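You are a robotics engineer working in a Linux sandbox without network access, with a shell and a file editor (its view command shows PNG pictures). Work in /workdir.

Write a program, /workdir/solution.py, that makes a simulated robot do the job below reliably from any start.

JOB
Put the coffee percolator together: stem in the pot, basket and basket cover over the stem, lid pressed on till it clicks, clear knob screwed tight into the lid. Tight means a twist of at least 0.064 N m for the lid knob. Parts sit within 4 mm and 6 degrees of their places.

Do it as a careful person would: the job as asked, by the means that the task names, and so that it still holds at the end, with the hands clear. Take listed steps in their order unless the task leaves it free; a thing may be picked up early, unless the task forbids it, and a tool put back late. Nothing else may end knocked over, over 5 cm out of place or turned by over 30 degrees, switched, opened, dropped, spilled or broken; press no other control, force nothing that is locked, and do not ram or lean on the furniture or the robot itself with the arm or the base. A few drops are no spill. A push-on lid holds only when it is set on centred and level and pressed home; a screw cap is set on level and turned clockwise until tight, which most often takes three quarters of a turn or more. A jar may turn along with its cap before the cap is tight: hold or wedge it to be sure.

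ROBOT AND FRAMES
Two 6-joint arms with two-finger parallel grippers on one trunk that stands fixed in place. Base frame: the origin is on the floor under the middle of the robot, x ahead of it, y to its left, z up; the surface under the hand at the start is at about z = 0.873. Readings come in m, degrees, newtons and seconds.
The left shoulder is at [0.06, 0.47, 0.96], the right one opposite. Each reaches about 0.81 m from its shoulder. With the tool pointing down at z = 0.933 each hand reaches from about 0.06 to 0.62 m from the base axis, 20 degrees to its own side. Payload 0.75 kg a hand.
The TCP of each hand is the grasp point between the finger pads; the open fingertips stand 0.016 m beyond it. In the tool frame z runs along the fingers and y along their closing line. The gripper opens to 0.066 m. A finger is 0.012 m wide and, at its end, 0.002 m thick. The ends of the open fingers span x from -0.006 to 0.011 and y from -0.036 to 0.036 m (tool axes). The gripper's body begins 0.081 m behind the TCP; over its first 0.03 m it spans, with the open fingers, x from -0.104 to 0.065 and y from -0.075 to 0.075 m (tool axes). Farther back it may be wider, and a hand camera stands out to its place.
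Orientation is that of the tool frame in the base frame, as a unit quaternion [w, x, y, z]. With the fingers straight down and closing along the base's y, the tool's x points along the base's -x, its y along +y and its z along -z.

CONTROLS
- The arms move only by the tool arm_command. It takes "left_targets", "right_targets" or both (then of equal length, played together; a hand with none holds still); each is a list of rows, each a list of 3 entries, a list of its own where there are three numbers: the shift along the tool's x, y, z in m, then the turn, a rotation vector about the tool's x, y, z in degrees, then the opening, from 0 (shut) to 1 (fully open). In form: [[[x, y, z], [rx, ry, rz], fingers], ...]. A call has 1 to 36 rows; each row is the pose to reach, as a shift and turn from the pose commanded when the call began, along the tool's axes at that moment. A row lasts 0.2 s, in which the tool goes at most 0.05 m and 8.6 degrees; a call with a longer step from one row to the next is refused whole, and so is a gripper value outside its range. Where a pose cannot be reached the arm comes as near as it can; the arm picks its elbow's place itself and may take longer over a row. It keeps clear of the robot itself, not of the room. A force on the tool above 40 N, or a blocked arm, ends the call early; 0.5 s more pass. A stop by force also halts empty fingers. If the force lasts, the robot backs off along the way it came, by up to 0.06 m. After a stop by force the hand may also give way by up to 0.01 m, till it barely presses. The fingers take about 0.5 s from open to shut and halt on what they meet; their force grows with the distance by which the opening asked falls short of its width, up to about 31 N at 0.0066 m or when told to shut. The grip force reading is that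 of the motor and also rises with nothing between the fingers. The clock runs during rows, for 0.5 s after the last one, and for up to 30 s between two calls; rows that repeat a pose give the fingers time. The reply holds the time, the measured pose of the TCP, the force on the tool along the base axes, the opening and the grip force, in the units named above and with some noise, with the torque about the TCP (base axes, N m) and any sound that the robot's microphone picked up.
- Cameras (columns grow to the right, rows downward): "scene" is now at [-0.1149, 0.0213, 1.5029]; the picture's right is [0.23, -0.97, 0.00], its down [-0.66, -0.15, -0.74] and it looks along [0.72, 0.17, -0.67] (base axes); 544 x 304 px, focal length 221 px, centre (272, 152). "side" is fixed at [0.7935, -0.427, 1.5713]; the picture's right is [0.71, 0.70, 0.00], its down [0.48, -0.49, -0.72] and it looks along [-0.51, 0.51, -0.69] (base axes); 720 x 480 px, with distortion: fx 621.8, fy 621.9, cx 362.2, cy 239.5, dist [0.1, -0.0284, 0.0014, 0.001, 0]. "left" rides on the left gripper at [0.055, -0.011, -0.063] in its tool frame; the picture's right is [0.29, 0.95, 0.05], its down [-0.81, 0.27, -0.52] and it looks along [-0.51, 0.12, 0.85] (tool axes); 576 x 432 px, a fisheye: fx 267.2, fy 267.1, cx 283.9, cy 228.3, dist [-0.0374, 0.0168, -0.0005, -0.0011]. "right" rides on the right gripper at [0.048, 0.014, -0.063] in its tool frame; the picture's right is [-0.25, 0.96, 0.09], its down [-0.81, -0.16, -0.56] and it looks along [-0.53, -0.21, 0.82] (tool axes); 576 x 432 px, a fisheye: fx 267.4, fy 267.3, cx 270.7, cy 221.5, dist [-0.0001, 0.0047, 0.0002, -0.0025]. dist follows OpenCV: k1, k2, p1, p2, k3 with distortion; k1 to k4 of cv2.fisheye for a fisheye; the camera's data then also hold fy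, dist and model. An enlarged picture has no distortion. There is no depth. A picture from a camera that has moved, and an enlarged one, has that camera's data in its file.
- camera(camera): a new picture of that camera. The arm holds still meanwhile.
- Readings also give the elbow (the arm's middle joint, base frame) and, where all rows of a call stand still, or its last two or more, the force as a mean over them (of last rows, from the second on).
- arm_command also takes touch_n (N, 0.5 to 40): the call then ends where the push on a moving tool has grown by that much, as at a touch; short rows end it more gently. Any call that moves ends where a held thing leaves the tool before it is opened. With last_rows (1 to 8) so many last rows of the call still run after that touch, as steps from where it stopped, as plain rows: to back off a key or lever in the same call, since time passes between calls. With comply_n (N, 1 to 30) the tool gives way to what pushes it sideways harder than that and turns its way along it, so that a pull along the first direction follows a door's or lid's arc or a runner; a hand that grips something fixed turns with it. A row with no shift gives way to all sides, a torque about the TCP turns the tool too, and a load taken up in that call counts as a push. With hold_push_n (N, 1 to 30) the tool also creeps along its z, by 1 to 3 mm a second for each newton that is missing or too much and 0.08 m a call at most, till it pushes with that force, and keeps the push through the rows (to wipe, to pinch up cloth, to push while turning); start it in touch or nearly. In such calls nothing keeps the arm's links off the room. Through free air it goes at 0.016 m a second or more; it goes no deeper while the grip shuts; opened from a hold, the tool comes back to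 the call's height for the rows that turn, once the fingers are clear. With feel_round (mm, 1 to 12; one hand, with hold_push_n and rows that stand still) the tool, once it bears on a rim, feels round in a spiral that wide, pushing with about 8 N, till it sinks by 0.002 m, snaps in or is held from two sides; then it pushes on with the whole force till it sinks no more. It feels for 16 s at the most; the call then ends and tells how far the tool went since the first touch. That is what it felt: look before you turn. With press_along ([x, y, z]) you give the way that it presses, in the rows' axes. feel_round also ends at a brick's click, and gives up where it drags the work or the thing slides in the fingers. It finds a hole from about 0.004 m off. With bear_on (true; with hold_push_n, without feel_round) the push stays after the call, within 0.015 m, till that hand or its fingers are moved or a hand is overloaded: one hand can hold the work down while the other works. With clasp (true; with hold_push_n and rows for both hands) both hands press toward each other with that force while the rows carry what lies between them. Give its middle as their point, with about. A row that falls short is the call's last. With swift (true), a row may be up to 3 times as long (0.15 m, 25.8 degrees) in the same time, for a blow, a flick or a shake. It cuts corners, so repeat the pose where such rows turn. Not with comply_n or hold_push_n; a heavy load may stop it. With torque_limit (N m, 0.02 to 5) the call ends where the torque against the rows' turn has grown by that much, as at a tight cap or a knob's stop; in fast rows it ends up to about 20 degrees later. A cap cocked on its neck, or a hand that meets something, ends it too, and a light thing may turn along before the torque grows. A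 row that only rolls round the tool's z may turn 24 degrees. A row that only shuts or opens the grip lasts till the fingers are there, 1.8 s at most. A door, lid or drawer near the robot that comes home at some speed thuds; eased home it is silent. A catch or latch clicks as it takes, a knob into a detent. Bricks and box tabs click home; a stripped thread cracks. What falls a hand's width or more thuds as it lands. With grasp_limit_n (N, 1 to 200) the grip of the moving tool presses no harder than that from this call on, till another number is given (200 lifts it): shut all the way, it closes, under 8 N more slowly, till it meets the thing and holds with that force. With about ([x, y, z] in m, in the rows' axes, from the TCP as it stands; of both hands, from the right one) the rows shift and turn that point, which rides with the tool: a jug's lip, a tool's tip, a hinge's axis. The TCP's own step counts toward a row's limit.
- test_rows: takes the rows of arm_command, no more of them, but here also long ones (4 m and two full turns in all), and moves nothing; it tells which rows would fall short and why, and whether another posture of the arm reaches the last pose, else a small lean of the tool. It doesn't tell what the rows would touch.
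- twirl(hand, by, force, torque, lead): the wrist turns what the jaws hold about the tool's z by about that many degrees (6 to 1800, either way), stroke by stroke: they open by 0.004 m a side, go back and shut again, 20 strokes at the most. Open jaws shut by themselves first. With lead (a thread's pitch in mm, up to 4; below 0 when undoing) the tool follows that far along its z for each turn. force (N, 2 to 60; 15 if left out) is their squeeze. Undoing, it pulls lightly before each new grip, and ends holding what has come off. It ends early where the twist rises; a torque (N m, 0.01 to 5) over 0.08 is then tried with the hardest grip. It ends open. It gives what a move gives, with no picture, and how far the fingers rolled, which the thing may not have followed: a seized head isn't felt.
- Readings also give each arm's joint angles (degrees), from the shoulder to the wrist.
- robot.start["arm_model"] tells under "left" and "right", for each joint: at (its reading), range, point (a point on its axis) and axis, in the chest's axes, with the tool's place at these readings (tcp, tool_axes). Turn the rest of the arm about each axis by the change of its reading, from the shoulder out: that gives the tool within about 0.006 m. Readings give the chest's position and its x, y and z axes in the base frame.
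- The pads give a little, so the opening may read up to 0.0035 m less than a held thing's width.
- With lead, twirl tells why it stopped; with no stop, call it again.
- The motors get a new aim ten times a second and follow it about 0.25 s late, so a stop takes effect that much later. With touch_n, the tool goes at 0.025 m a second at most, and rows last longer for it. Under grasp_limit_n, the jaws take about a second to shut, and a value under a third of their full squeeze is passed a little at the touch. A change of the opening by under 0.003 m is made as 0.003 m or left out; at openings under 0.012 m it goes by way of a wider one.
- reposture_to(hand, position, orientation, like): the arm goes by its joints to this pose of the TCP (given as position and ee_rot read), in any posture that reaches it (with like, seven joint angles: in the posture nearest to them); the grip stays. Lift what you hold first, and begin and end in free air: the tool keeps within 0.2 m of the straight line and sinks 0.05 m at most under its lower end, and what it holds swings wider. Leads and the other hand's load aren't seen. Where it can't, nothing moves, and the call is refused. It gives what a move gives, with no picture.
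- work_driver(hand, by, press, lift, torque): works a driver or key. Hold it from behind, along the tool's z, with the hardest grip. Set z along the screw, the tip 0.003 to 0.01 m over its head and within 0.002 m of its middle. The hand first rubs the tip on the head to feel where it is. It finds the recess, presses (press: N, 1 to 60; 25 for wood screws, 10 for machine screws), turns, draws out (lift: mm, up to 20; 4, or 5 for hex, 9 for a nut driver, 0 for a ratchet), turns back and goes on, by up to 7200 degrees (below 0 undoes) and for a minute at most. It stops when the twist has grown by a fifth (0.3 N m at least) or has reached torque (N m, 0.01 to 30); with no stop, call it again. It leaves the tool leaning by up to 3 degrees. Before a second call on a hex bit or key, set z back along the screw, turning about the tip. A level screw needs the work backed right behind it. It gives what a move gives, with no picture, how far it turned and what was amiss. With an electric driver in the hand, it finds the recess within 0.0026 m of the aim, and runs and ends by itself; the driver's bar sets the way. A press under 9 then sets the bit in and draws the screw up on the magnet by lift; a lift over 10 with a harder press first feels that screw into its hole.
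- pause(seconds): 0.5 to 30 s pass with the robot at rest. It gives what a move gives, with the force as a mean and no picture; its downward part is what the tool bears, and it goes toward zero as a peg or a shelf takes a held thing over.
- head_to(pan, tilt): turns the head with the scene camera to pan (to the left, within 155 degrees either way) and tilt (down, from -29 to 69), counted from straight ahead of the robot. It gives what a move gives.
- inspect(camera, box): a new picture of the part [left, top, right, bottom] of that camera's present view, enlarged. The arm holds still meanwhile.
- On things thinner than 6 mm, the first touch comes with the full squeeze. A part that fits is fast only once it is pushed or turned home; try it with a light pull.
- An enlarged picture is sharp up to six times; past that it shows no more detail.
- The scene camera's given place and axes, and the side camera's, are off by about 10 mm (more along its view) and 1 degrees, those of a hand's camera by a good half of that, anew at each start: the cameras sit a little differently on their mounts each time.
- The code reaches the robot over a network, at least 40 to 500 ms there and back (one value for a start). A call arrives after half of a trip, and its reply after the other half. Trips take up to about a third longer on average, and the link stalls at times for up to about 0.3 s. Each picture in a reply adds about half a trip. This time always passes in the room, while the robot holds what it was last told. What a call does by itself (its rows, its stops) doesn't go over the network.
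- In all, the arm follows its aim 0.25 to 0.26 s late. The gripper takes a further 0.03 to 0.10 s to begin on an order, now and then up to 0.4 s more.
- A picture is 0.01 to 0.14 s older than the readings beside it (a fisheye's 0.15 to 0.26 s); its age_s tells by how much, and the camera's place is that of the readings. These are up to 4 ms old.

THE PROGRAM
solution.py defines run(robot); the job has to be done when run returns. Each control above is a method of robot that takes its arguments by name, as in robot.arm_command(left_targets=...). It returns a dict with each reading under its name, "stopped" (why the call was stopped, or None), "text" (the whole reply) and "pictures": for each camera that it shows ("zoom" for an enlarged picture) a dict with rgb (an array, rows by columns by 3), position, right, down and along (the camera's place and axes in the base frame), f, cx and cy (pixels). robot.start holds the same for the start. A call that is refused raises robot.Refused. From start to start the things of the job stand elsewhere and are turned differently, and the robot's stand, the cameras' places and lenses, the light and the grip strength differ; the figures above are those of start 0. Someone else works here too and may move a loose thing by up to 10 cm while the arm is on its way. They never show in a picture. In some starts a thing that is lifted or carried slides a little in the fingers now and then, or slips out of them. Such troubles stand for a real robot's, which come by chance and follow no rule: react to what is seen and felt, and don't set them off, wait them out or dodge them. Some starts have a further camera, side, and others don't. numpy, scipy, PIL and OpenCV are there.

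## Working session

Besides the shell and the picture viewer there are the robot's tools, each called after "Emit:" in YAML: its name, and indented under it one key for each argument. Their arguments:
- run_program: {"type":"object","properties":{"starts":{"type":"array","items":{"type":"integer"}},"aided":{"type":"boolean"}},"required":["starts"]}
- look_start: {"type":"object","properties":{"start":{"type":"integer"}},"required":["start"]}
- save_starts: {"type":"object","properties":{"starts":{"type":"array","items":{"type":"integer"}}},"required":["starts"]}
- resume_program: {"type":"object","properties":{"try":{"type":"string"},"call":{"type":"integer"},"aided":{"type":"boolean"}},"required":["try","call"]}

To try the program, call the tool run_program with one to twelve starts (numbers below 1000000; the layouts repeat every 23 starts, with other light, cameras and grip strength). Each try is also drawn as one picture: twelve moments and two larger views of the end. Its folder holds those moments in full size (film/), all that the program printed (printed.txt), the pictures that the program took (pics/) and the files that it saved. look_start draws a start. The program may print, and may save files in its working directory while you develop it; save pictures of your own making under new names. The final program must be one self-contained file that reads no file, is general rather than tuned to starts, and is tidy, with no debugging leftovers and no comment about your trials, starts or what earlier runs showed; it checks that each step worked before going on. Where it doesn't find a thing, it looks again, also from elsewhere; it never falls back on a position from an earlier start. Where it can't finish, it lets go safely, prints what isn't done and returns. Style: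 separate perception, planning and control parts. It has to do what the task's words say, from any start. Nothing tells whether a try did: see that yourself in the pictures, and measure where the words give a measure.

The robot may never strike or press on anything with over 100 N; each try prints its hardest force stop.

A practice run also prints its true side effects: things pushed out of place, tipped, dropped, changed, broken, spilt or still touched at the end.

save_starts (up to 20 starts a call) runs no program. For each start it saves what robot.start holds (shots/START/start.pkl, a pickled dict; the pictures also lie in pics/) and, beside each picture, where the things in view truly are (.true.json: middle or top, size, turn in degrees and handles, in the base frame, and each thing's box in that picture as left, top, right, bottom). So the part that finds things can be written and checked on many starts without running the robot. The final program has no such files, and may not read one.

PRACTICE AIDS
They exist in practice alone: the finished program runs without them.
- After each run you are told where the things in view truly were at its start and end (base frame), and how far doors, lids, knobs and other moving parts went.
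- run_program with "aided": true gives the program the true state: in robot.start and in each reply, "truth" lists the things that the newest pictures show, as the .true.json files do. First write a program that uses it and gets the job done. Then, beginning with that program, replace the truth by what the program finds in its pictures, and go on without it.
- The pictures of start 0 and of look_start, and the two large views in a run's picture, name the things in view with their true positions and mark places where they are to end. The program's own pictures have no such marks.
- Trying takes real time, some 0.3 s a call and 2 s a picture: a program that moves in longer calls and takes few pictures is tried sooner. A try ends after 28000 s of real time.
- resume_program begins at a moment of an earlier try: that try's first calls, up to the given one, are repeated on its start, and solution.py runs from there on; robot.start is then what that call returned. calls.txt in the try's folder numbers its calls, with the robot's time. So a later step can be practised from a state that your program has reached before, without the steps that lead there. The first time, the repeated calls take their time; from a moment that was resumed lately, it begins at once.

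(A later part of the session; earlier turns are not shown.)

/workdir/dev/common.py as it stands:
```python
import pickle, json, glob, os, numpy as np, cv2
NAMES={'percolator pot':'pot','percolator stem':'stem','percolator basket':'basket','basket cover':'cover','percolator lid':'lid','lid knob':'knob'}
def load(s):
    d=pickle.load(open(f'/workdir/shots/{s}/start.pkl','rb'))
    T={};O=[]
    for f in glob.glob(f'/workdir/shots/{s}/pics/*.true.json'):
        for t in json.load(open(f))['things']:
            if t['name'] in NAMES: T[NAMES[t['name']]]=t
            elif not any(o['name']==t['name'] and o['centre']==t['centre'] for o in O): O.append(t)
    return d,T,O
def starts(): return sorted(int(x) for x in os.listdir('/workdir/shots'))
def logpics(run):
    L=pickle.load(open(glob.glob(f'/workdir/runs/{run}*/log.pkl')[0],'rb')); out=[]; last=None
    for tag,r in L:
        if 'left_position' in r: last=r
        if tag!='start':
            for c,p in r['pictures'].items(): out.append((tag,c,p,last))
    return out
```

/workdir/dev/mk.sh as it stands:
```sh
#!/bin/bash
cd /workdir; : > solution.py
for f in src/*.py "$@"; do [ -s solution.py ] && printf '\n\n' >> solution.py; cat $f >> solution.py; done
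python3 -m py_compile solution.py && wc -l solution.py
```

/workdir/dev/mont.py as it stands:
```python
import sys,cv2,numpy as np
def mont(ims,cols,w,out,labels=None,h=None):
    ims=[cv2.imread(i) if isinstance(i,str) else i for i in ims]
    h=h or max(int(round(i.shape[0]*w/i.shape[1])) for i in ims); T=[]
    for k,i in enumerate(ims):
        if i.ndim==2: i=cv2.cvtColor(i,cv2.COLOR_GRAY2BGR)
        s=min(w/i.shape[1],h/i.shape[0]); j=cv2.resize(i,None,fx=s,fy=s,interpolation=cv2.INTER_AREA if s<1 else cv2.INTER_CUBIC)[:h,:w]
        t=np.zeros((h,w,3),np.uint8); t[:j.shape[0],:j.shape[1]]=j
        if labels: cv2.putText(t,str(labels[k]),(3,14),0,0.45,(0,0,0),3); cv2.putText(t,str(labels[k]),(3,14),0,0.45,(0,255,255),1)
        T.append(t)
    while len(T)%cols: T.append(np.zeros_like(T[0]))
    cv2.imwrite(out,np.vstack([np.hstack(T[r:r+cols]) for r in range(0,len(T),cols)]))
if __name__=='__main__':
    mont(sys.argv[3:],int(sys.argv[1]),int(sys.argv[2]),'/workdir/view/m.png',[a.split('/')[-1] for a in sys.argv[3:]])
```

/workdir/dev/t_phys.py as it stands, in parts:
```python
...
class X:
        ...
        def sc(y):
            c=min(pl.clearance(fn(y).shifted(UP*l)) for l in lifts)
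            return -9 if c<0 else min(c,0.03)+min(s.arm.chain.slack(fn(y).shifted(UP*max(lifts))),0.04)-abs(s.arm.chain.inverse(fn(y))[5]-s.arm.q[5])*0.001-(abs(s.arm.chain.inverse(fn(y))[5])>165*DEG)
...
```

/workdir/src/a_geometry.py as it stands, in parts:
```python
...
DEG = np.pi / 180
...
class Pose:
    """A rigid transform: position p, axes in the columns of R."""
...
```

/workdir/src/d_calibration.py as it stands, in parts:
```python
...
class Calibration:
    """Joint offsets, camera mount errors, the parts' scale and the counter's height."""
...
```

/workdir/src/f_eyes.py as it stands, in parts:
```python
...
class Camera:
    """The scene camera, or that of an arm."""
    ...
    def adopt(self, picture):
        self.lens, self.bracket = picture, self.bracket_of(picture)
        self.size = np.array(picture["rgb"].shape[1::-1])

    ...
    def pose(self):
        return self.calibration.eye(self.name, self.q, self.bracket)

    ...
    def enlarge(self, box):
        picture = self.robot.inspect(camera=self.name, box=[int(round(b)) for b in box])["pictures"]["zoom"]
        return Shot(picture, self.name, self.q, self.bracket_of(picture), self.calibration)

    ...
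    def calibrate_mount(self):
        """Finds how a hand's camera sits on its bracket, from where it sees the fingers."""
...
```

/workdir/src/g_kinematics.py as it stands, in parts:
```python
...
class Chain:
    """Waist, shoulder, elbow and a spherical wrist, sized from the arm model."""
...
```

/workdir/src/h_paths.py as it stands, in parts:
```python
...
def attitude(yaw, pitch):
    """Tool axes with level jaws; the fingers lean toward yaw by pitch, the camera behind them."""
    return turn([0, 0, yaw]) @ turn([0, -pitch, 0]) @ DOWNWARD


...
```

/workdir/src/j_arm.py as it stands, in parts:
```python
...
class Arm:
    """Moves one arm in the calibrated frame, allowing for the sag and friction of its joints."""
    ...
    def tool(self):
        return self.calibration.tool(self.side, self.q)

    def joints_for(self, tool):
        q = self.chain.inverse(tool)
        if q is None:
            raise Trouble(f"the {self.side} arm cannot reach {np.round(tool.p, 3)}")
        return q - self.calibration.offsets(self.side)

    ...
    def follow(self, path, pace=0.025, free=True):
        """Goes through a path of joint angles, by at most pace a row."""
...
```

```bash
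cd /workdir && cat runs/021_start4/log.txt
```

```text
0 20 lag -0.30 [0.11, 0.11, 0.12] [0.61, -1.89, 9.05] 0.0288 z 23.4 None pot -94.0 lid 120.0 knob ([0.401, 0.215, 1.046], 0, -177.0)
0 40 lag -0.40 [0.16, 0.01, 0.08] [1.39, -1.57, 10.61] 0.0288 z 23.2 None pot -94.0 lid 120.0 knob ([0.401, 0.215, 1.046], 0, 163.0)
0 60 lag -0.50 [0.07, -0.04, 0.09] [1.56, -2.1, 10.78] 0.0288 z 23.2 None pot -94.0 lid 120.0 knob ([0.401, 0.215, 1.046], 0, 143.0)
0 80 lag -0.50 [0.0, -0.08, 0.09] [-0.44, -0.97, 9.5] 0.0286 z 22.9 None pot -94.0 lid 120.0 knob ([0.401, 0.215, 1.046], 0, 123.0)
0 100 lag -0.80 [0.01, 0.01, 0.09] [-0.61, -0.23, 8.58] 0.0286 z 22.8 None pot -94.0 lid 120.0 knob ([0.401, 0.215, 1.045], 0, 104.0)
0 120 lag -0.70 [-0.03, 0.04, 0.1] [-1.62, 0.52, 7.0] 0.0286 z 22.6 None pot -94.0 lid 120.0 knob ([0.401, 0.215, 1.045], 0, 83.0)
0 140 lag -0.80 [-0.01, 0.02, 0.1] [-3.85, 2.29, 7.17] 0.0286 z 22.5 None pot -94.0 lid 120.0 knob ([0.401, 0.215, 1.045], 0, 63.0)
0 160 lag -0.20 [0.15, -0.13, 0.09] [0.55, -1.3, 10.82] 0.0286 z 22.2 None pot -94.0 lid 120.0 knob ([0.401, 0.215, 1.045], 0, 43.0)
0 180 lag -0.30 [0.04, -0.07, 0.12] [-2.4, 2.03, 6.92] 0.0286 z 22.1 None pot -94.0 lid 120.0 knob ([0.401, 0.215, 1.045], 0, 23.0)
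0 200 lag -0.70 [0.11, -0.15, 0.08] [-2.39, 2.0, 8.05] 0.0286 z 21.9 None pot -94.0 lid 120.0 knob ([0.401, 0.215, 1.045], 0, 4.0)
0 220 lag -0.50 [0.27, -0.15, 0.08] [0.92, -0.15, 10.15] 0.0286 z 21.8 None pot -94.0 lid 120.0 knob ([0.401, 0.215, 1.044], 0, -16.0)
0 240 lag -0.50 [0.02, -0.25, 0.08] [-2.52, 2.52, 4.73] 0.0286 z 21.6 None pot -94.0 lid 120.0 knob ([0.401, 0.215, 1.044], 0, -36.0)
0 260 lag -0.70 [-0.06, -0.29, 0.11] [-2.77, 2.26, 4.07] 0.0286 z 21.4 None pot -94.0 lid 120.0 knob ([0.401, 0.215, 1.044], 0, -56.0)
0 280 lag -0.40 [-0.1, -0.21, 0.08] [-0.73, 0.35, 4.82] 0.0286 z 21.3 None pot -94.0 lid 120.0 knob ([0.401, 0.215, 1.044], 0, -76.0)
0 300 lag -0.30 [-0.14, -0.17, 0.12] [-0.57, 0.28, 5.05] 0.0286 z 21.0 None pot -94.0 lid 120.0 knob ([0.401, 0.215, 1.044], 0, -96.0)
0 320 lag -0.30 [-0.03, -0.02, 0.11] [0.34, -0.42, 5.76] 0.0286 z 21.0 None pot -94.0 lid 120.0 knob ([0.401, 0.215, 1.044], 0, -116.0)
1 20 lag -0.50 [0.08, 0.15, 0.11] [2.34, -1.59, 9.83] 0.029 z 22.9 None pot -94.0 lid 120.0 knob ([0.4, 0.216, 1.043], 0, -136.0)
1 40 lag -0.50 [0.12, -0.08, 0.08] [2.46, -1.77, 8.49] 0.029 z 22.7 None pot -94.0 lid 120.0 knob ([0.4, 0.216, 1.043], 0, -156.0)
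1 60 lag -0.30 [0.03, -0.11, 0.08] [2.18, -1.59, 8.87] 0.029 z 22.6 None pot -94.0 lid 120.0 knob ([0.4, 0.216, 1.043], 0, -176.0)
1 80 lag -0.50 [-0.29, -0.38, 0.07] [0.86, -0.72, 6.96] 0.029 z 22.5 None pot -94.0 lid 120.0 knob ([0.4, 0.216, 1.043], 0, 164.0)
1 100 lag -0.60 [-0.05, -0.07, 0.12] [4.5, -2.7, 11.15] 0.029 z 22.3 None pot -94.0 lid 120.0 knob ([0.4, 0.216, 1.042], 0, 144.0)
1 120 lag -0.40 [-0.35, -0.17, 0.12] [-1.49, 0.99, 5.2] 0.029 z 22.1 None pot -94.0 lid 120.0 knob ([0.4, 0.216, 1.042], 0, 124.0)
1 140 lag -0.50 [-0.22, -0.13, 0.12] [-1.17, 0.43, 4.7] 0.029 z 21.9 None pot -94.0 lid 120.0 knob ([0.4, 0.216, 1.042], 0, 103.0)
1 160 lag -0.60 [-0.02, -0.11, 0.07] [1.51, -1.42, 7.33] 0.029 z 21.7 None pot -95.0 lid 119.0 knob ([0.4, 0.216, 1.042], 0, 83.0)
1 180 lag -0.60 [0.12, -0.09, 0.1] [3.26, -3.04, 8.02] 0.029 z 21.6 None pot -95.0 lid 119.0 knob ([0.4, 0.216, 1.042], 0, 63.0)
1 200 lag -0.50 [0.17, -0.2, 0.09] [1.9, -2.06, 8.58] 0.0288 z 21.3 None pot -95.0 lid 119.0 knob ([0.4, 0.216, 1.042], 0, 43.0)
1 220 lag -0.50 [-0.05, -0.38, 0.09] [-0.85, 0.04, 4.83] 0.0288 z 21.3 None pot -95.0 lid 119.0 knob ([0.4, 0.216, 1.042], 0, 23.0)
1 240 lag -0.50 [-0.18, -0.43, 0.1] [-1.03, 0.14, 4.1] 0.0288 z 21.2 None pot -95.0 lid 119.0 knob ([0.4, 0.216, 1.041], 0, 3.0)
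1 260 lag -0.60 [-0.27, -0.43, 0.11] [-0.82, 0.34, 2.78] 0.0288 z 21.1 None pot -95.0 lid 119.0 knob ([0.4, 0.216, 1.041], 0, -17.0)
1 280 lag -0.70 [-0.29, -0.08, 0.2] [-0.46, 0.45, 3.34] 0.029 z 20.6 None pot -97.0 lid 117.0 knob ([0.4, 0.217, 1.041], 0, -38.0)
1 300 lag -0.60 [-0.23, -0.16, 0.26] [-2.42, 1.68, 3.88] 0.029 z 20.5 None pot -109.0 lid 105.0 knob ([0.4, 0.217, 1.041], 0, -58.0)
1 320 lag -0.80 [0.13, -0.09, 0.22] [2.43, -2.07, 9.26] 0.029 z 20.4 None pot -129.0 lid 85.0 knob ([0.4, 0.217, 1.041], 0, -78.0)
2 20 lag -0.90 [-0.1, 0.04, 0.32] [2.0, -2.51, 11.08] 0.0293 z 22.5 None pot -149.0 lid 65.0 knob ([0.399, 0.218, 1.041], 0, -98.0)
2 40 lag -0.70 [-0.16, 0.02, 0.27] [-1.91, 0.46, 6.91] 0.0293 z 22.5 None pot -169.0 lid 45.0 knob ([0.399, 0.218, 1.041], 0, -118.0)
2 60 lag -0.60 [0.13, 0.3, 0.29] [2.05, -2.57, 12.33] 0.0293 z 22.2 None pot 172.0 lid 26.0 knob ([0.399, 0.217, 1.041], 0, -137.0)
2 80 lag -0.70 [0.11, 0.2, 0.26] [-0.75, -0.72, 8.95] 0.0293 z 22.2 None pot 152.0 lid 6.0 knob ([0.399, 0.217, 1.041], 0, -157.0)
2 100 lag -0.80 [0.15, 0.23, 0.31] [1.96, -2.44, 11.65] 0.0293 z 22.1 None pot 132.0 lid -14.0 knob ([0.399, 0.217, 1.041], 0, -177.0)
2 120 lag -0.80 [0.08, 0.11, 0.28] [0.74, -1.66, 9.26] 0.0293 z 22.2 None pot 112.0 lid -34.0 knob ([0.4, 0.218, 1.041], 0, 163.0)
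2 140 lag -0.70 [-0.05, 0.16, 0.31] [2.19, -2.05, 10.65] 0.0293 z 22.2 None pot 92.0 lid -54.0 knob ([0.4, 0.217, 1.041], 0, 143.0)
2 160 lag -0.80 [-0.19, -0.06, 0.33] [1.22, -1.43, 10.03] 0.0293 z 22.2 None pot 73.0 lid -73.0 knob ([0.4, 0.217, 1.041], 0, 124.0)
2 180 lag -0.60 [-0.08, 0.22, 0.25] [1.05, -1.57, 8.61] 0.0293 z 22.2 None pot 53.0 lid -93.0 knob ([0.399, 0.217, 1.041], 0, 104.0)
2 200 lag -0.50 [0.0, 0.29, 0.29] [0.3, -1.57, 8.69] 0.0293 z 22.0 None pot 33.0 lid -113.0 knob ([0.399, 0.217, 1.041], 0, 84.0)
2 220 lag -0.70 [-0.06, 0.19, 0.3] [0.3, -0.82, 9.42] 0.0293 z 21.8 None pot 14.0 lid -132.0 knob ([0.399, 0.217, 1.041], 0, 65.0)
2 240 lag -0.90 [-0.07, 0.22, 0.27] [-0.12, -0.78, 9.58] 0.0293 z 21.9 None pot -6.0 lid -152.0 knob ([0.399, 0.217, 1.041], 0, 45.0)
2 260 lag -0.60 [-0.02, 0.09, 0.23] [-1.73, 1.13, 6.86] 0.0293 z 21.9 None pot -26.0 lid -172.0 knob ([0.399, 0.218, 1.041], 0, 25.0)
2 280 lag -0.70 [0.02, 0.18, 0.28] [0.57, -1.04, 8.79] 0.0293 z 21.8 None pot -46.0 lid 168.0 knob ([0.399, 0.218, 1.041], 0, 5.0)
2 300 lag -0.80 [0.2, 0.17, 0.27] [2.26, -2.81, 11.57] 0.0293 z 21.8 None pot -65.0 lid 149.0 knob ([0.399, 0.217, 1.041], 0, -14.0)
2 320 lag -0.80 [-0.17, -0.04, 0.28] [-2.78, 1.06, 6.33] 0.0293 z 21.8 None pot -85.0 lid 129.0 knob ([0.399, 0.218, 1.041], 0, -34.0)
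```

```bash
cd /workdir && ls shots/17/pics runs/010_start4 runs/010_start14; python3 dev/mont.py 2 800 shots/17/pics/000_scene.png shots/17/pics/000_side.png shots/3/pics/000_scene.png shots/3/pics/000_side.png; cat dev/t_survey.py
```

```text
runs/010_start14:
calls.txt
film
film.png
pics
printed.txt
solution.py
survey.pkl

runs/010_start4:
calls.txt
film
film.png
pics
printed.txt
solution.py
survey.pkl

shots/17/pics:
000_left.json
000_left.png
000_left.true.json
000_right.json
000_right.png
000_right.true.json
000_scene.json
000_scene.png
000_scene.true.json
000_side.json
000_side.png
000_side.true.json
import pickle
NAMES={'percolator pot':'pot','percolator stem':'stem','percolator basket':'basket','basket cover':'cover','percolator lid':'lid','lid knob':'knob'}
np.set_printoptions(precision=2,suppress=True,linewidth=200)
def toolR(yaw,pitch): return turn([0,0,yaw])@turn([0,pitch,0])@np.diag([-1.,1,-1])
PTS=np.vstack([np.vstack(finger_corners(0.066)),lattice(np.linspace(-.11,.07,8),np.linspace(-.075,.075,7),[-.08,-.15]),[[0.06,0,-0.05],[0,0,-.2],[0,0,-.25]]])
def run(robot):
    chains={s:Chain(robot.start,s) for s in('left','right')}; cal=Calibration(chains,0.872); arms={s:Arm(robot,s,cal) for s in chains}; cams={s:Camera(robot,s,cal,arms[s]) for s in chains}
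    T={NAMES[t['name']]:t for t in robot.start['truth'] if t['name'] in NAMES}; P={k:np.array(t['centre'][:2]) for k,t in T.items()}; LOG=[]
    arms['right'].follow([arms['right'].joints_for(Pose([0.28,-0.45,1.15],toolR(0,0)))])
    arm,cam=arms['left'],cams['left']; body=lambda k:Body(SHAPES[k].scaled(cal.scale),Pose([*P[k],cal.counter]))
    for g in(0.03,0.066):
        arm.grip(g); f=cam.calibrate_mount(); print(arm.gap,f.score,cal.state[12:15]/MM,cal.state[15:18]/DEG)
    rng=np.random.default_rng(0)
    def clear(tool):
        W=tool.to_world(PTS); d=W[:,2].min()-cal.counter-0.05
        for k in P:
            b=body(k); d=min(d,np.hypot((norm(W[:,:2]-P[k])-b.shape.radius-(0.05 if k=='pot' else 0)).clip(0),(W[:,2]-cal.counter-b.shape.height).clip(0)).min())
        return d>0.03 and W[:,1].max()<0.45 and W[:,0].max()<0.7 and W[:,0].min()>0.15
    try:
      for n,k in enumerate(['lid','stem','cover','basket','stem','pot','knob']*2+['pot','knob','cover','basket','pot']*5):
        if k not in P or norm(P[k]-arm.chain.shoulder[:2])>0.67: continue
        b=body(k); c=b.at(b.shape.height*0.6)
        for i in range(6000):
            R=toolR(rng.uniform(-3.14,3.14),rng.uniform(-55,55)*DEG); m=cam.mount; d=rng.uniform(0.12,0.2)+b.shape.height/2+(0.06 if n<7 else 0)
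            tool=Pose(c-R@m.to_world(unit([rng.normal()*.1,rng.uniform(-.6,-.3),1])*d),R); q=arm.chain.inverse(tool)
            if q is not None and q[4]>0.3 and all(clear(cal.tool('left',x)) for x in np.linspace(q-cal.offsets('left'),arm.q,12)[:-1]): break
        else: print('no view',k); continue
        arm.follow([arm.joints_for(tool)]); reach=np.clip(3*cam.doubt(c),0.018,0.035); sh=cam.look(b.extent(),reach*0.7)
        scr=[Block(arm.tool.to_world(x),0.002) for x in finger_corners(arm.gap)]+[body(o) for o in P if o!=k and o in('pot','basket')]
        s=locate(sh,b,scr,reach); ok=s.score>0.5 and s.shown>0.5
        if ok: P[k]=s.pose.p[:2]
        if ok and k in('lid','stem','basket'): cal.add_standing(k,sh,s)
        print(k,round(s.score,2),round(s.shown,2),s.pose.p/MM,s.pose.axis[:2]/DEG,round(cal.scale,3),round(cal.counter,4))
        LOG.append((k,dict(rgb=sh.rgb,f=sh.focal,cx=sh.centre[0]+.5,cy=sh.centre[1]+.5),sh.q,sh.bracket.p,sh.bracket.R,s.pose.p,ok))
    finally: pickle.dump((robot.start,T,LOG,cal.state,P),open('survey.pkl','wb'))
    print('\n'*2000)
```

View /workdir/view/m.png

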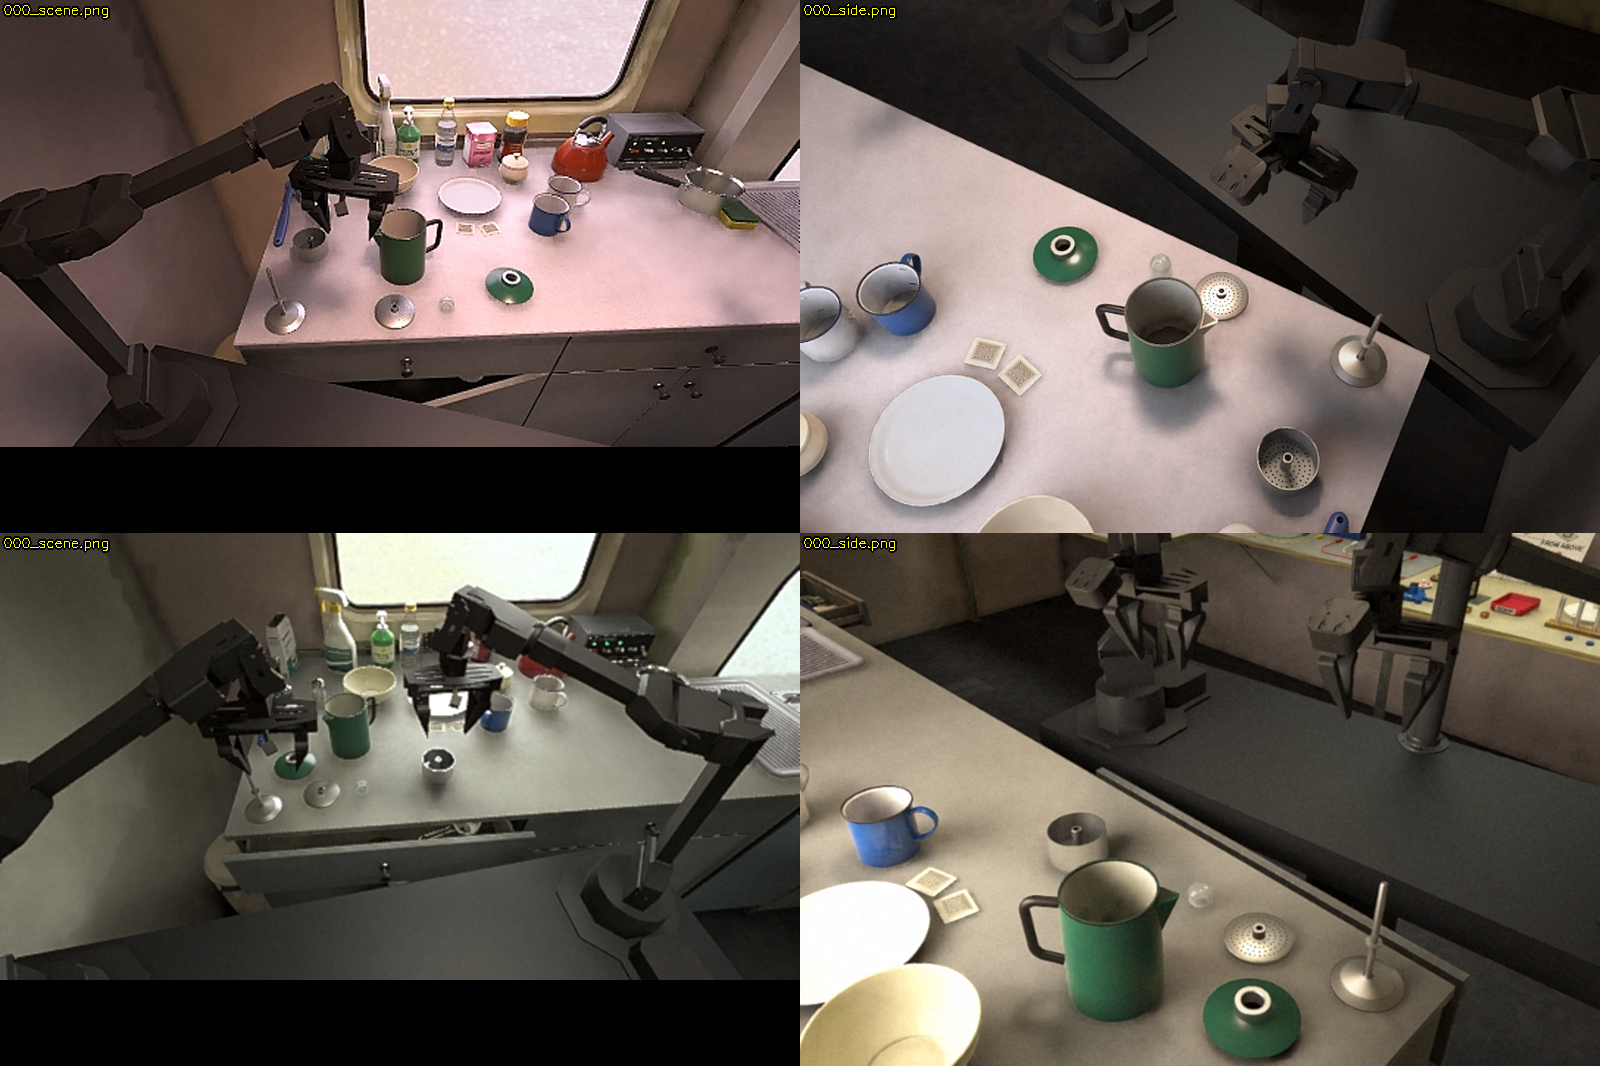

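```bash
cd /workdir && cat > dev/t_tiles.py <<'EOF'
import pickle
def run(robot):
    chains={s:Chain(robot.start,s) for s in('left','right')}; cal=Calibration(chains,0.872); arms={s:Arm(robot,s,cal) for s in chains}; cams={s:Camera(robot,s,cal,arms[s]) for s in chains}
    for s,y in(('left',0.4),('right',-0.4)): arms[s].follow([arms[s].joints_for(Pose([0.28,y,1.15],attitude(0,0)))],0.04)
    r=robot.head_to(pan=5,tilt=45); r=robot.camera(camera='scene'); D=dict(start=robot.start,truth=r['truth'],plain=r['pictures']['scene'],tiles=[],hand=[]); sc=Camera(robot,'scene',cal); sc.adopt(D['plain'])
    for top in(84,158):
        for left in(72,205,338): D['tiles'].append(robot.inspect(camera='scene',box=[left,top,left+136,top+76])['pictures']['zoom'])
    a,c=arms['left'],cams['left']; c.calibrate_mount()
    for p,yaw,pitch in(((0.38,0.2,1.13),-40,10),((0.47,0.1,1.13),140,-42)):
        a.follow([a.joints_for(Pose(p,attitude(yaw*DEG,pitch*DEG)))],0.04); sh=c.enlarge([110,20,470,380]); D['hand'].append((dict(rgb=sh.rgb,f=sh.focal,cx=sh.centre[0]+.5,cy=sh.centre[1]+.5),sh.pose.p,sh.pose.R,a.tool.p,a.tool.R))
    pickle.dump(D,open('tiles.pkl','wb'))
EOF
dev/mk.sh dev/t_tiles.py
```

```text
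1005 solution.py
```

Emit:
run_program:
  starts: [51,58]
  aided: true

```text
start 51: the program crashed; ended at 10 s after 13 calls; force stops 0; side effects: none; picture: runs/022_start51/film.png
truly, at the start (base frame, m): percolator pot middle [0.528, 0.037, 0.933], turned -106.0 degrees; percolator stem middle [0.436, 0.288, 0.937], turned -75.0 degrees; percolator basket middle [0.52, 0.209, 0.889], turned -7.0 degrees; basket cover middle [0.413, 0.187, 0.877], turned -100.0 degrees; percolator lid middle [0.46, -0.127, 0.883], turned -49.0 degrees; lid knob middle [0.69, 0.124, 0.881], turned 13.0 degrees; tea strainer middle [0.364, -0.144, 0.731], turned -87.0 degrees; tea bag middle [0.616, -0.164, 0.871]; tea bag middle [0.606, -0.228, 0.871]; utensil drawer middle [0.444, 0.03, 0.738], slid to 0.0545 (shut 0.0, open 0.36)
truly, at the end (base frame, m): percolator pot middle [0.528, 0.037, 0.933], turned -106.0 degrees; percolator stem middle [0.436, 0.288, 0.937], turned -75.0 degrees; percolator basket middle [0.52, 0.209, 0.889], turned -7.0 degrees; basket cover middle [0.413, 0.187, 0.877], turned -100.0 degrees; percolator lid middle [0.46, -0.127, 0.883], turned -49.0 degrees; lid knob middle [0.69, 0.124, 0.881], turned 13.0 degrees; dial middle [0.692, 0.234, 0.915], turned to 0.0 degrees (shut 0.0, open 355.0); enamel mug middle [0.573, -0.333, 0.905], turned 177.0 degrees; kitchen timer middle [0.692, 0.234, 0.885], turned -59.0 degrees; enamel mug middle [0.604, -0.519, 0.905], turned -95.0 degrees; wooden spoon middle [0.369, 0.157, 0.714], turned -95.0 degrees; utensil drawer middle [0.444, 0.03, 0.738], slid to 0.0545 (shut 0.0, open 0.36)
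truly, parts that move: utensil drawer slides from 0 (shut) to 360 (open) mm: 54.5 at the start, 54.5 to 54.5 on the way, 54.5 at the end; dial turns from 0 (shut) to 355 (open) degrees: 0 at the start, 0 to 0 on the way, 0 at the end
Traceback (most recent call last):
  File "solution.py", line 1004, in run
    a.follow([a.joints_for(Pose(p,attitude(yaw*DEG,pitch*DEG)))],0.04); sh=c.enlarge([110,20,470,380]); D['hand'].append((dict(rgb=sh.rgb,f=sh.focal,cx=sh.centre[0]+.5,cy=sh.centre[1]+.5),sh.pose.p,sh.pose.R,a.tool.p,a.tool.R))
              ~~~~~~~~~~~~^^^^^^^^^^^^^^^^^^^^^^^^^^^^^^^^^^^^^
  File "solution.py", line 911, in joints_for
    raise Trouble(f"the {self.side} arm cannot reach {np.round(tool.p, 3)}")
<run_path>.Trouble: the left arm cannot reach [0.47 0.1  1.13]

start 58: the program crashed; ended at 12 s after 13 calls; force stops 0; side effects: none; picture: runs/022_start58/film.png
truly, at the start (base frame, m): percolator pot middle [0.507, 0.025, 0.933], turned 138.0 degrees; percolator stem middle [0.313, 0.249, 0.937], turned -12.0 degrees; percolator basket middle [0.375, -0.201, 0.887], turned 11.0 degrees; basket cover middle [0.326, 0.03, 0.875], turned 18.0 degrees; percolator lid middle [0.429, 0.235, 0.881], turned -11.0 degrees; lid knob middle [0.519, -0.09, 0.879], turned 26.0 degrees; dial middle [0.553, 0.215, 0.913], turned to 0.0 degrees (shut 0.0, open 355.0); tea bag middle [0.581, -0.182, 0.868]; kitchen timer middle [0.553, 0.215, 0.882], turned -102.0 degrees; utensil drawer middle [0.434, -0.016, 0.735], slid to 0.0 (shut 0.0, open 0.36); tea bag middle [0.581, -0.247, 0.868]
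truly, at the end (base frame, m): percolator pot middle [0.507, 0.025, 0.933], turned 138.0 degrees; percolator stem middle [0.313, 0.249, 0.937], turned -12.0 degrees; percolator basket middle [0.375, -0.201, 0.887], turned 11.0 degrees; basket cover middle [0.326, 0.03, 0.875], turned 18.0 degrees; percolator lid middle [0.429, 0.235, 0.881], turned -11.0 degrees; lid knob middle [0.519, -0.09, 0.879], turned 26.0 degrees; dial middle [0.553, 0.215, 0.913], turned to 0.0 degrees (shut 0.0, open 355.0); kitchen timer middle [0.553, 0.215, 0.882], turned -102.0 degrees; enamel mug middle [0.566, -0.392, 0.905], turned 169.0 degrees; dish brush middle [0.641, 0.303, 0.883], turned 3.0 degrees; pepper shaker middle [0.742, 0.239, 0.907], turned -104.0 degrees; tea bag middle [0.581, -0.247, 0.868]; salt shaker middle [0.759, 0.134, 0.912], turned -44.0 degrees; enamel mug middle [0.638, -0.489, 0.905], turned -127.0 degrees; cereal bowl middle [0.718, 0.019, 0.899], turned -79.0 degrees
truly, parts that move: dial turns from 0 (shut) to 355 (open) degrees: 0 at the start, 0 to 0 on the way, 0 at the end; utensil drawer slides from 0 (shut) to 360 (open) mm: 0 at the start, 0 to 0 on the way, 0 at the end
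Traceback (most recent call last):
  File "solution.py", line 1004, in run
    a.follow([a.joints_for(Pose(p,attitude(yaw*DEG,pitch*DEG)))],0.04); sh=c.enlarge([110,20,470,380]); D['hand'].append((dict(rgb=sh.rgb,f=sh.focal,cx=sh.centre[0]+.5,cy=sh.centre[1]+.5),sh.pose.p,sh.pose.R,a.tool.p,a.tool.R))
              ~~~~~~~~~~~~^^^^^^^^^^^^^^^^^^^^^^^^^^^^^^^^^^^^^
  File "solution.py", line 911, in joints_for
    raise Trouble(f"the {self.side} arm cannot reach {np.round(tool.p, 3)}")
<run_path>.Trouble: the left arm cannot reach [0.47 0.1  1.13]
```

```bash
cd /workdir && cat > dev/tile1.py <<'EOF'
from lib import *
ims=[]
for f in sorted(glob.glob('/workdir/runs/022*/tiles.pkl')):
    D=pickle.load(open(f,'rb')); P=D['plain']; print({k:v for k,v in P.items() if k!='rgb'})
    for t in D['tiles'][:2]: print({k:v for k,v in t.items() if k!='rgb'},t['rgb'].shape)
    ims+=[t['rgb'][...,::-1] for t in D['tiles']]
mont(ims,3,544,'/workdir/view/m.png')
EOF
cd dev && python3 tile1.py
```

```text
Traceback (most recent call last):
  File "/workdir/dev/tile1.py", line 7, in <module>
    mont(ims,3,544,'/workdir/view/m.png')
    ~~~~^^^^^^^^^^^^^^^^^^^^^^^^^^^^^^^^^
  File "/workdir/dev/mont.py", line 4, in mont
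    h=h or max(int(round(i.shape[0]*w/i.shape[1])) for i in ims); T=[]
           ~~~^^^^^^^^^^^^^^^^^^^^^^^^^^^^^^^^^^^^^^^^^^^^^^^^^^
ValueError: max() iterable argument is empty
```

View /workdir/view/m.png

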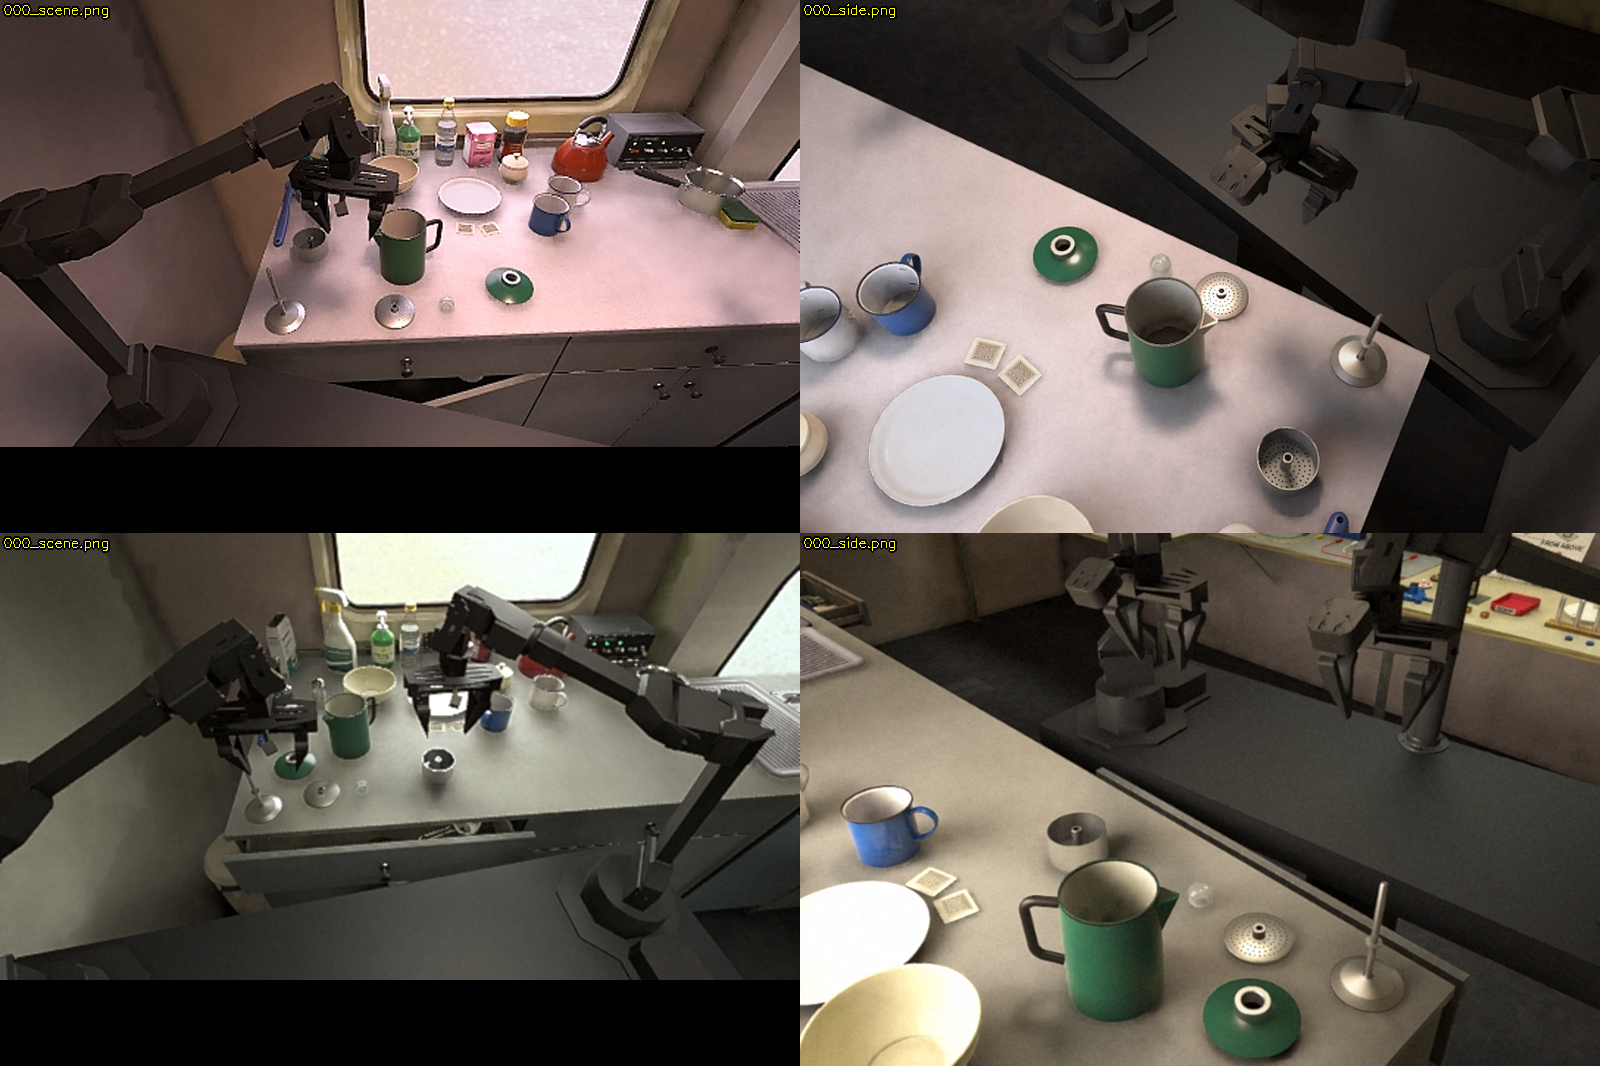

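```bash
cd /workdir && ls runs/022_start51/pics; cat runs/022_start51/pics/00[15]*[em].json | head -c 900; sed -i 's/,140,-42)/,115,-42)/' dev/t_tiles.py; python3 dev/mont.py 3 544 $(ls runs/022_start51/pics/*zoom.png | head -6) $(ls runs/022_start58/pics/*zoom.png | head -6)
```

```text
000_left.json
000_left.png
000_right.json
000_right.png
000_scene.json
000_scene.png
000_side.json
000_side.png
005_scene.json
005_scene.png
006_zoom.json
006_zoom.png
007_zoom.json
007_zoom.png
008_zoom.json
008_zoom.png
009_zoom.json
009_zoom.png
010_zoom.json
010_zoom.png
011_zoom.json
011_zoom.png
012_zoom.json
012_zoom.png
014_zoom.json
014_zoom.png
{"position": [-0.1153, 0.008, 1.4984], "right": [0.0868, -0.9962, 0.0], "down": [-0.7043, -0.0614, -0.7072], "along": [0.7045, 0.0614, -0.707], "f": 216.7, "cx": 272.0, "cy": 152.0, "age_s": 0.023}
```

View /workdir/view/m.png

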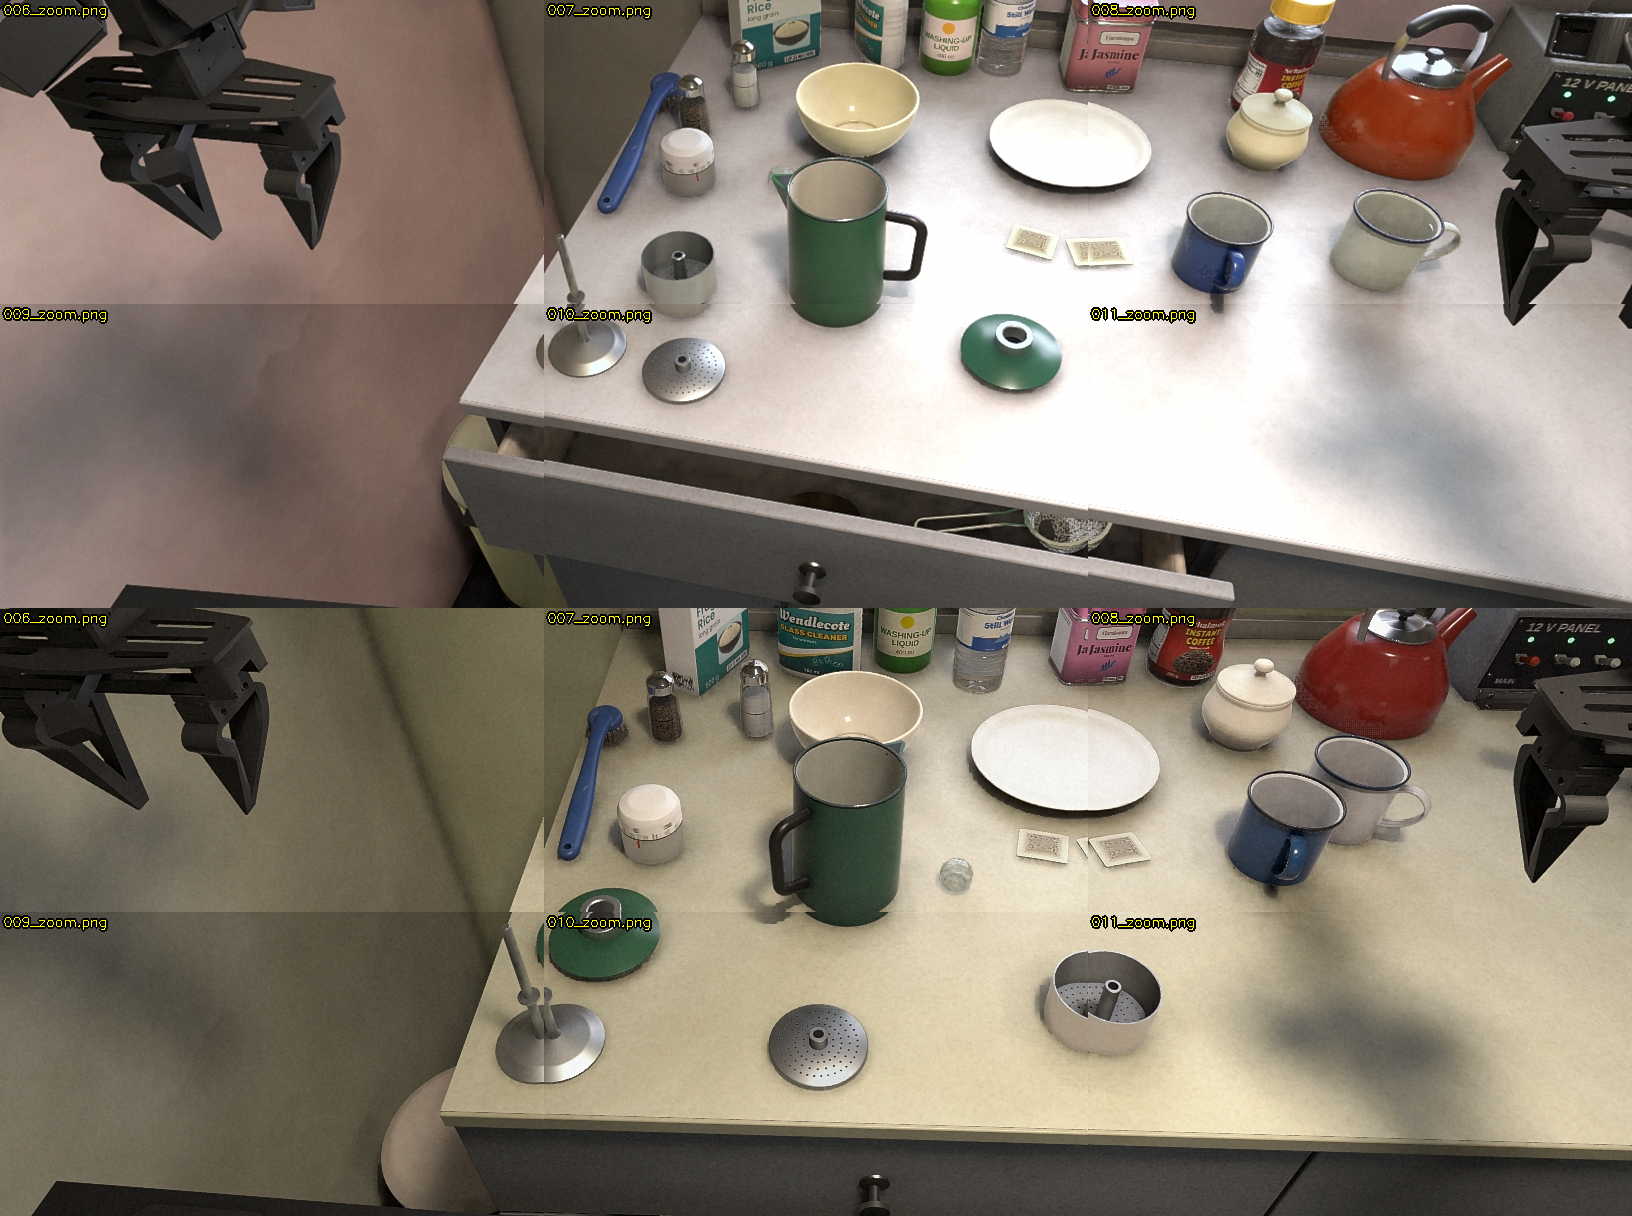

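```bash
cd /workdir && cat runs/022_start51/pics/00[67]_zoom.json; sed -i 's/for top in(84,158)/for top in(84,160)/; s/for left in(72,205,338)/for left in(146,282)/' dev/t_tiles.py; dev/mk.sh dev/t_tiles.py
```

```text
{"position": [-0.1153, 0.008, 1.4984], "right": [0.0868, -0.9962, 0.0], "down": [-0.7043, -0.0614, -0.7072], "along": [0.7045, 0.0614, -0.707], "f": 866.9, "cx": 800.0, "cy": 272.0, "age_s": 0.02}{"position": [-0.1153, 0.008, 1.4984], "right": [0.0868, -0.9962, 0.0], "down": [-0.7044, -0.0614, -0.7072], "along": [0.7045, 0.0614, -0.707], "f": 866.9, "cx": 268.0, "cy": 272.0, "age_s": 0.028}1005 solution.py
```

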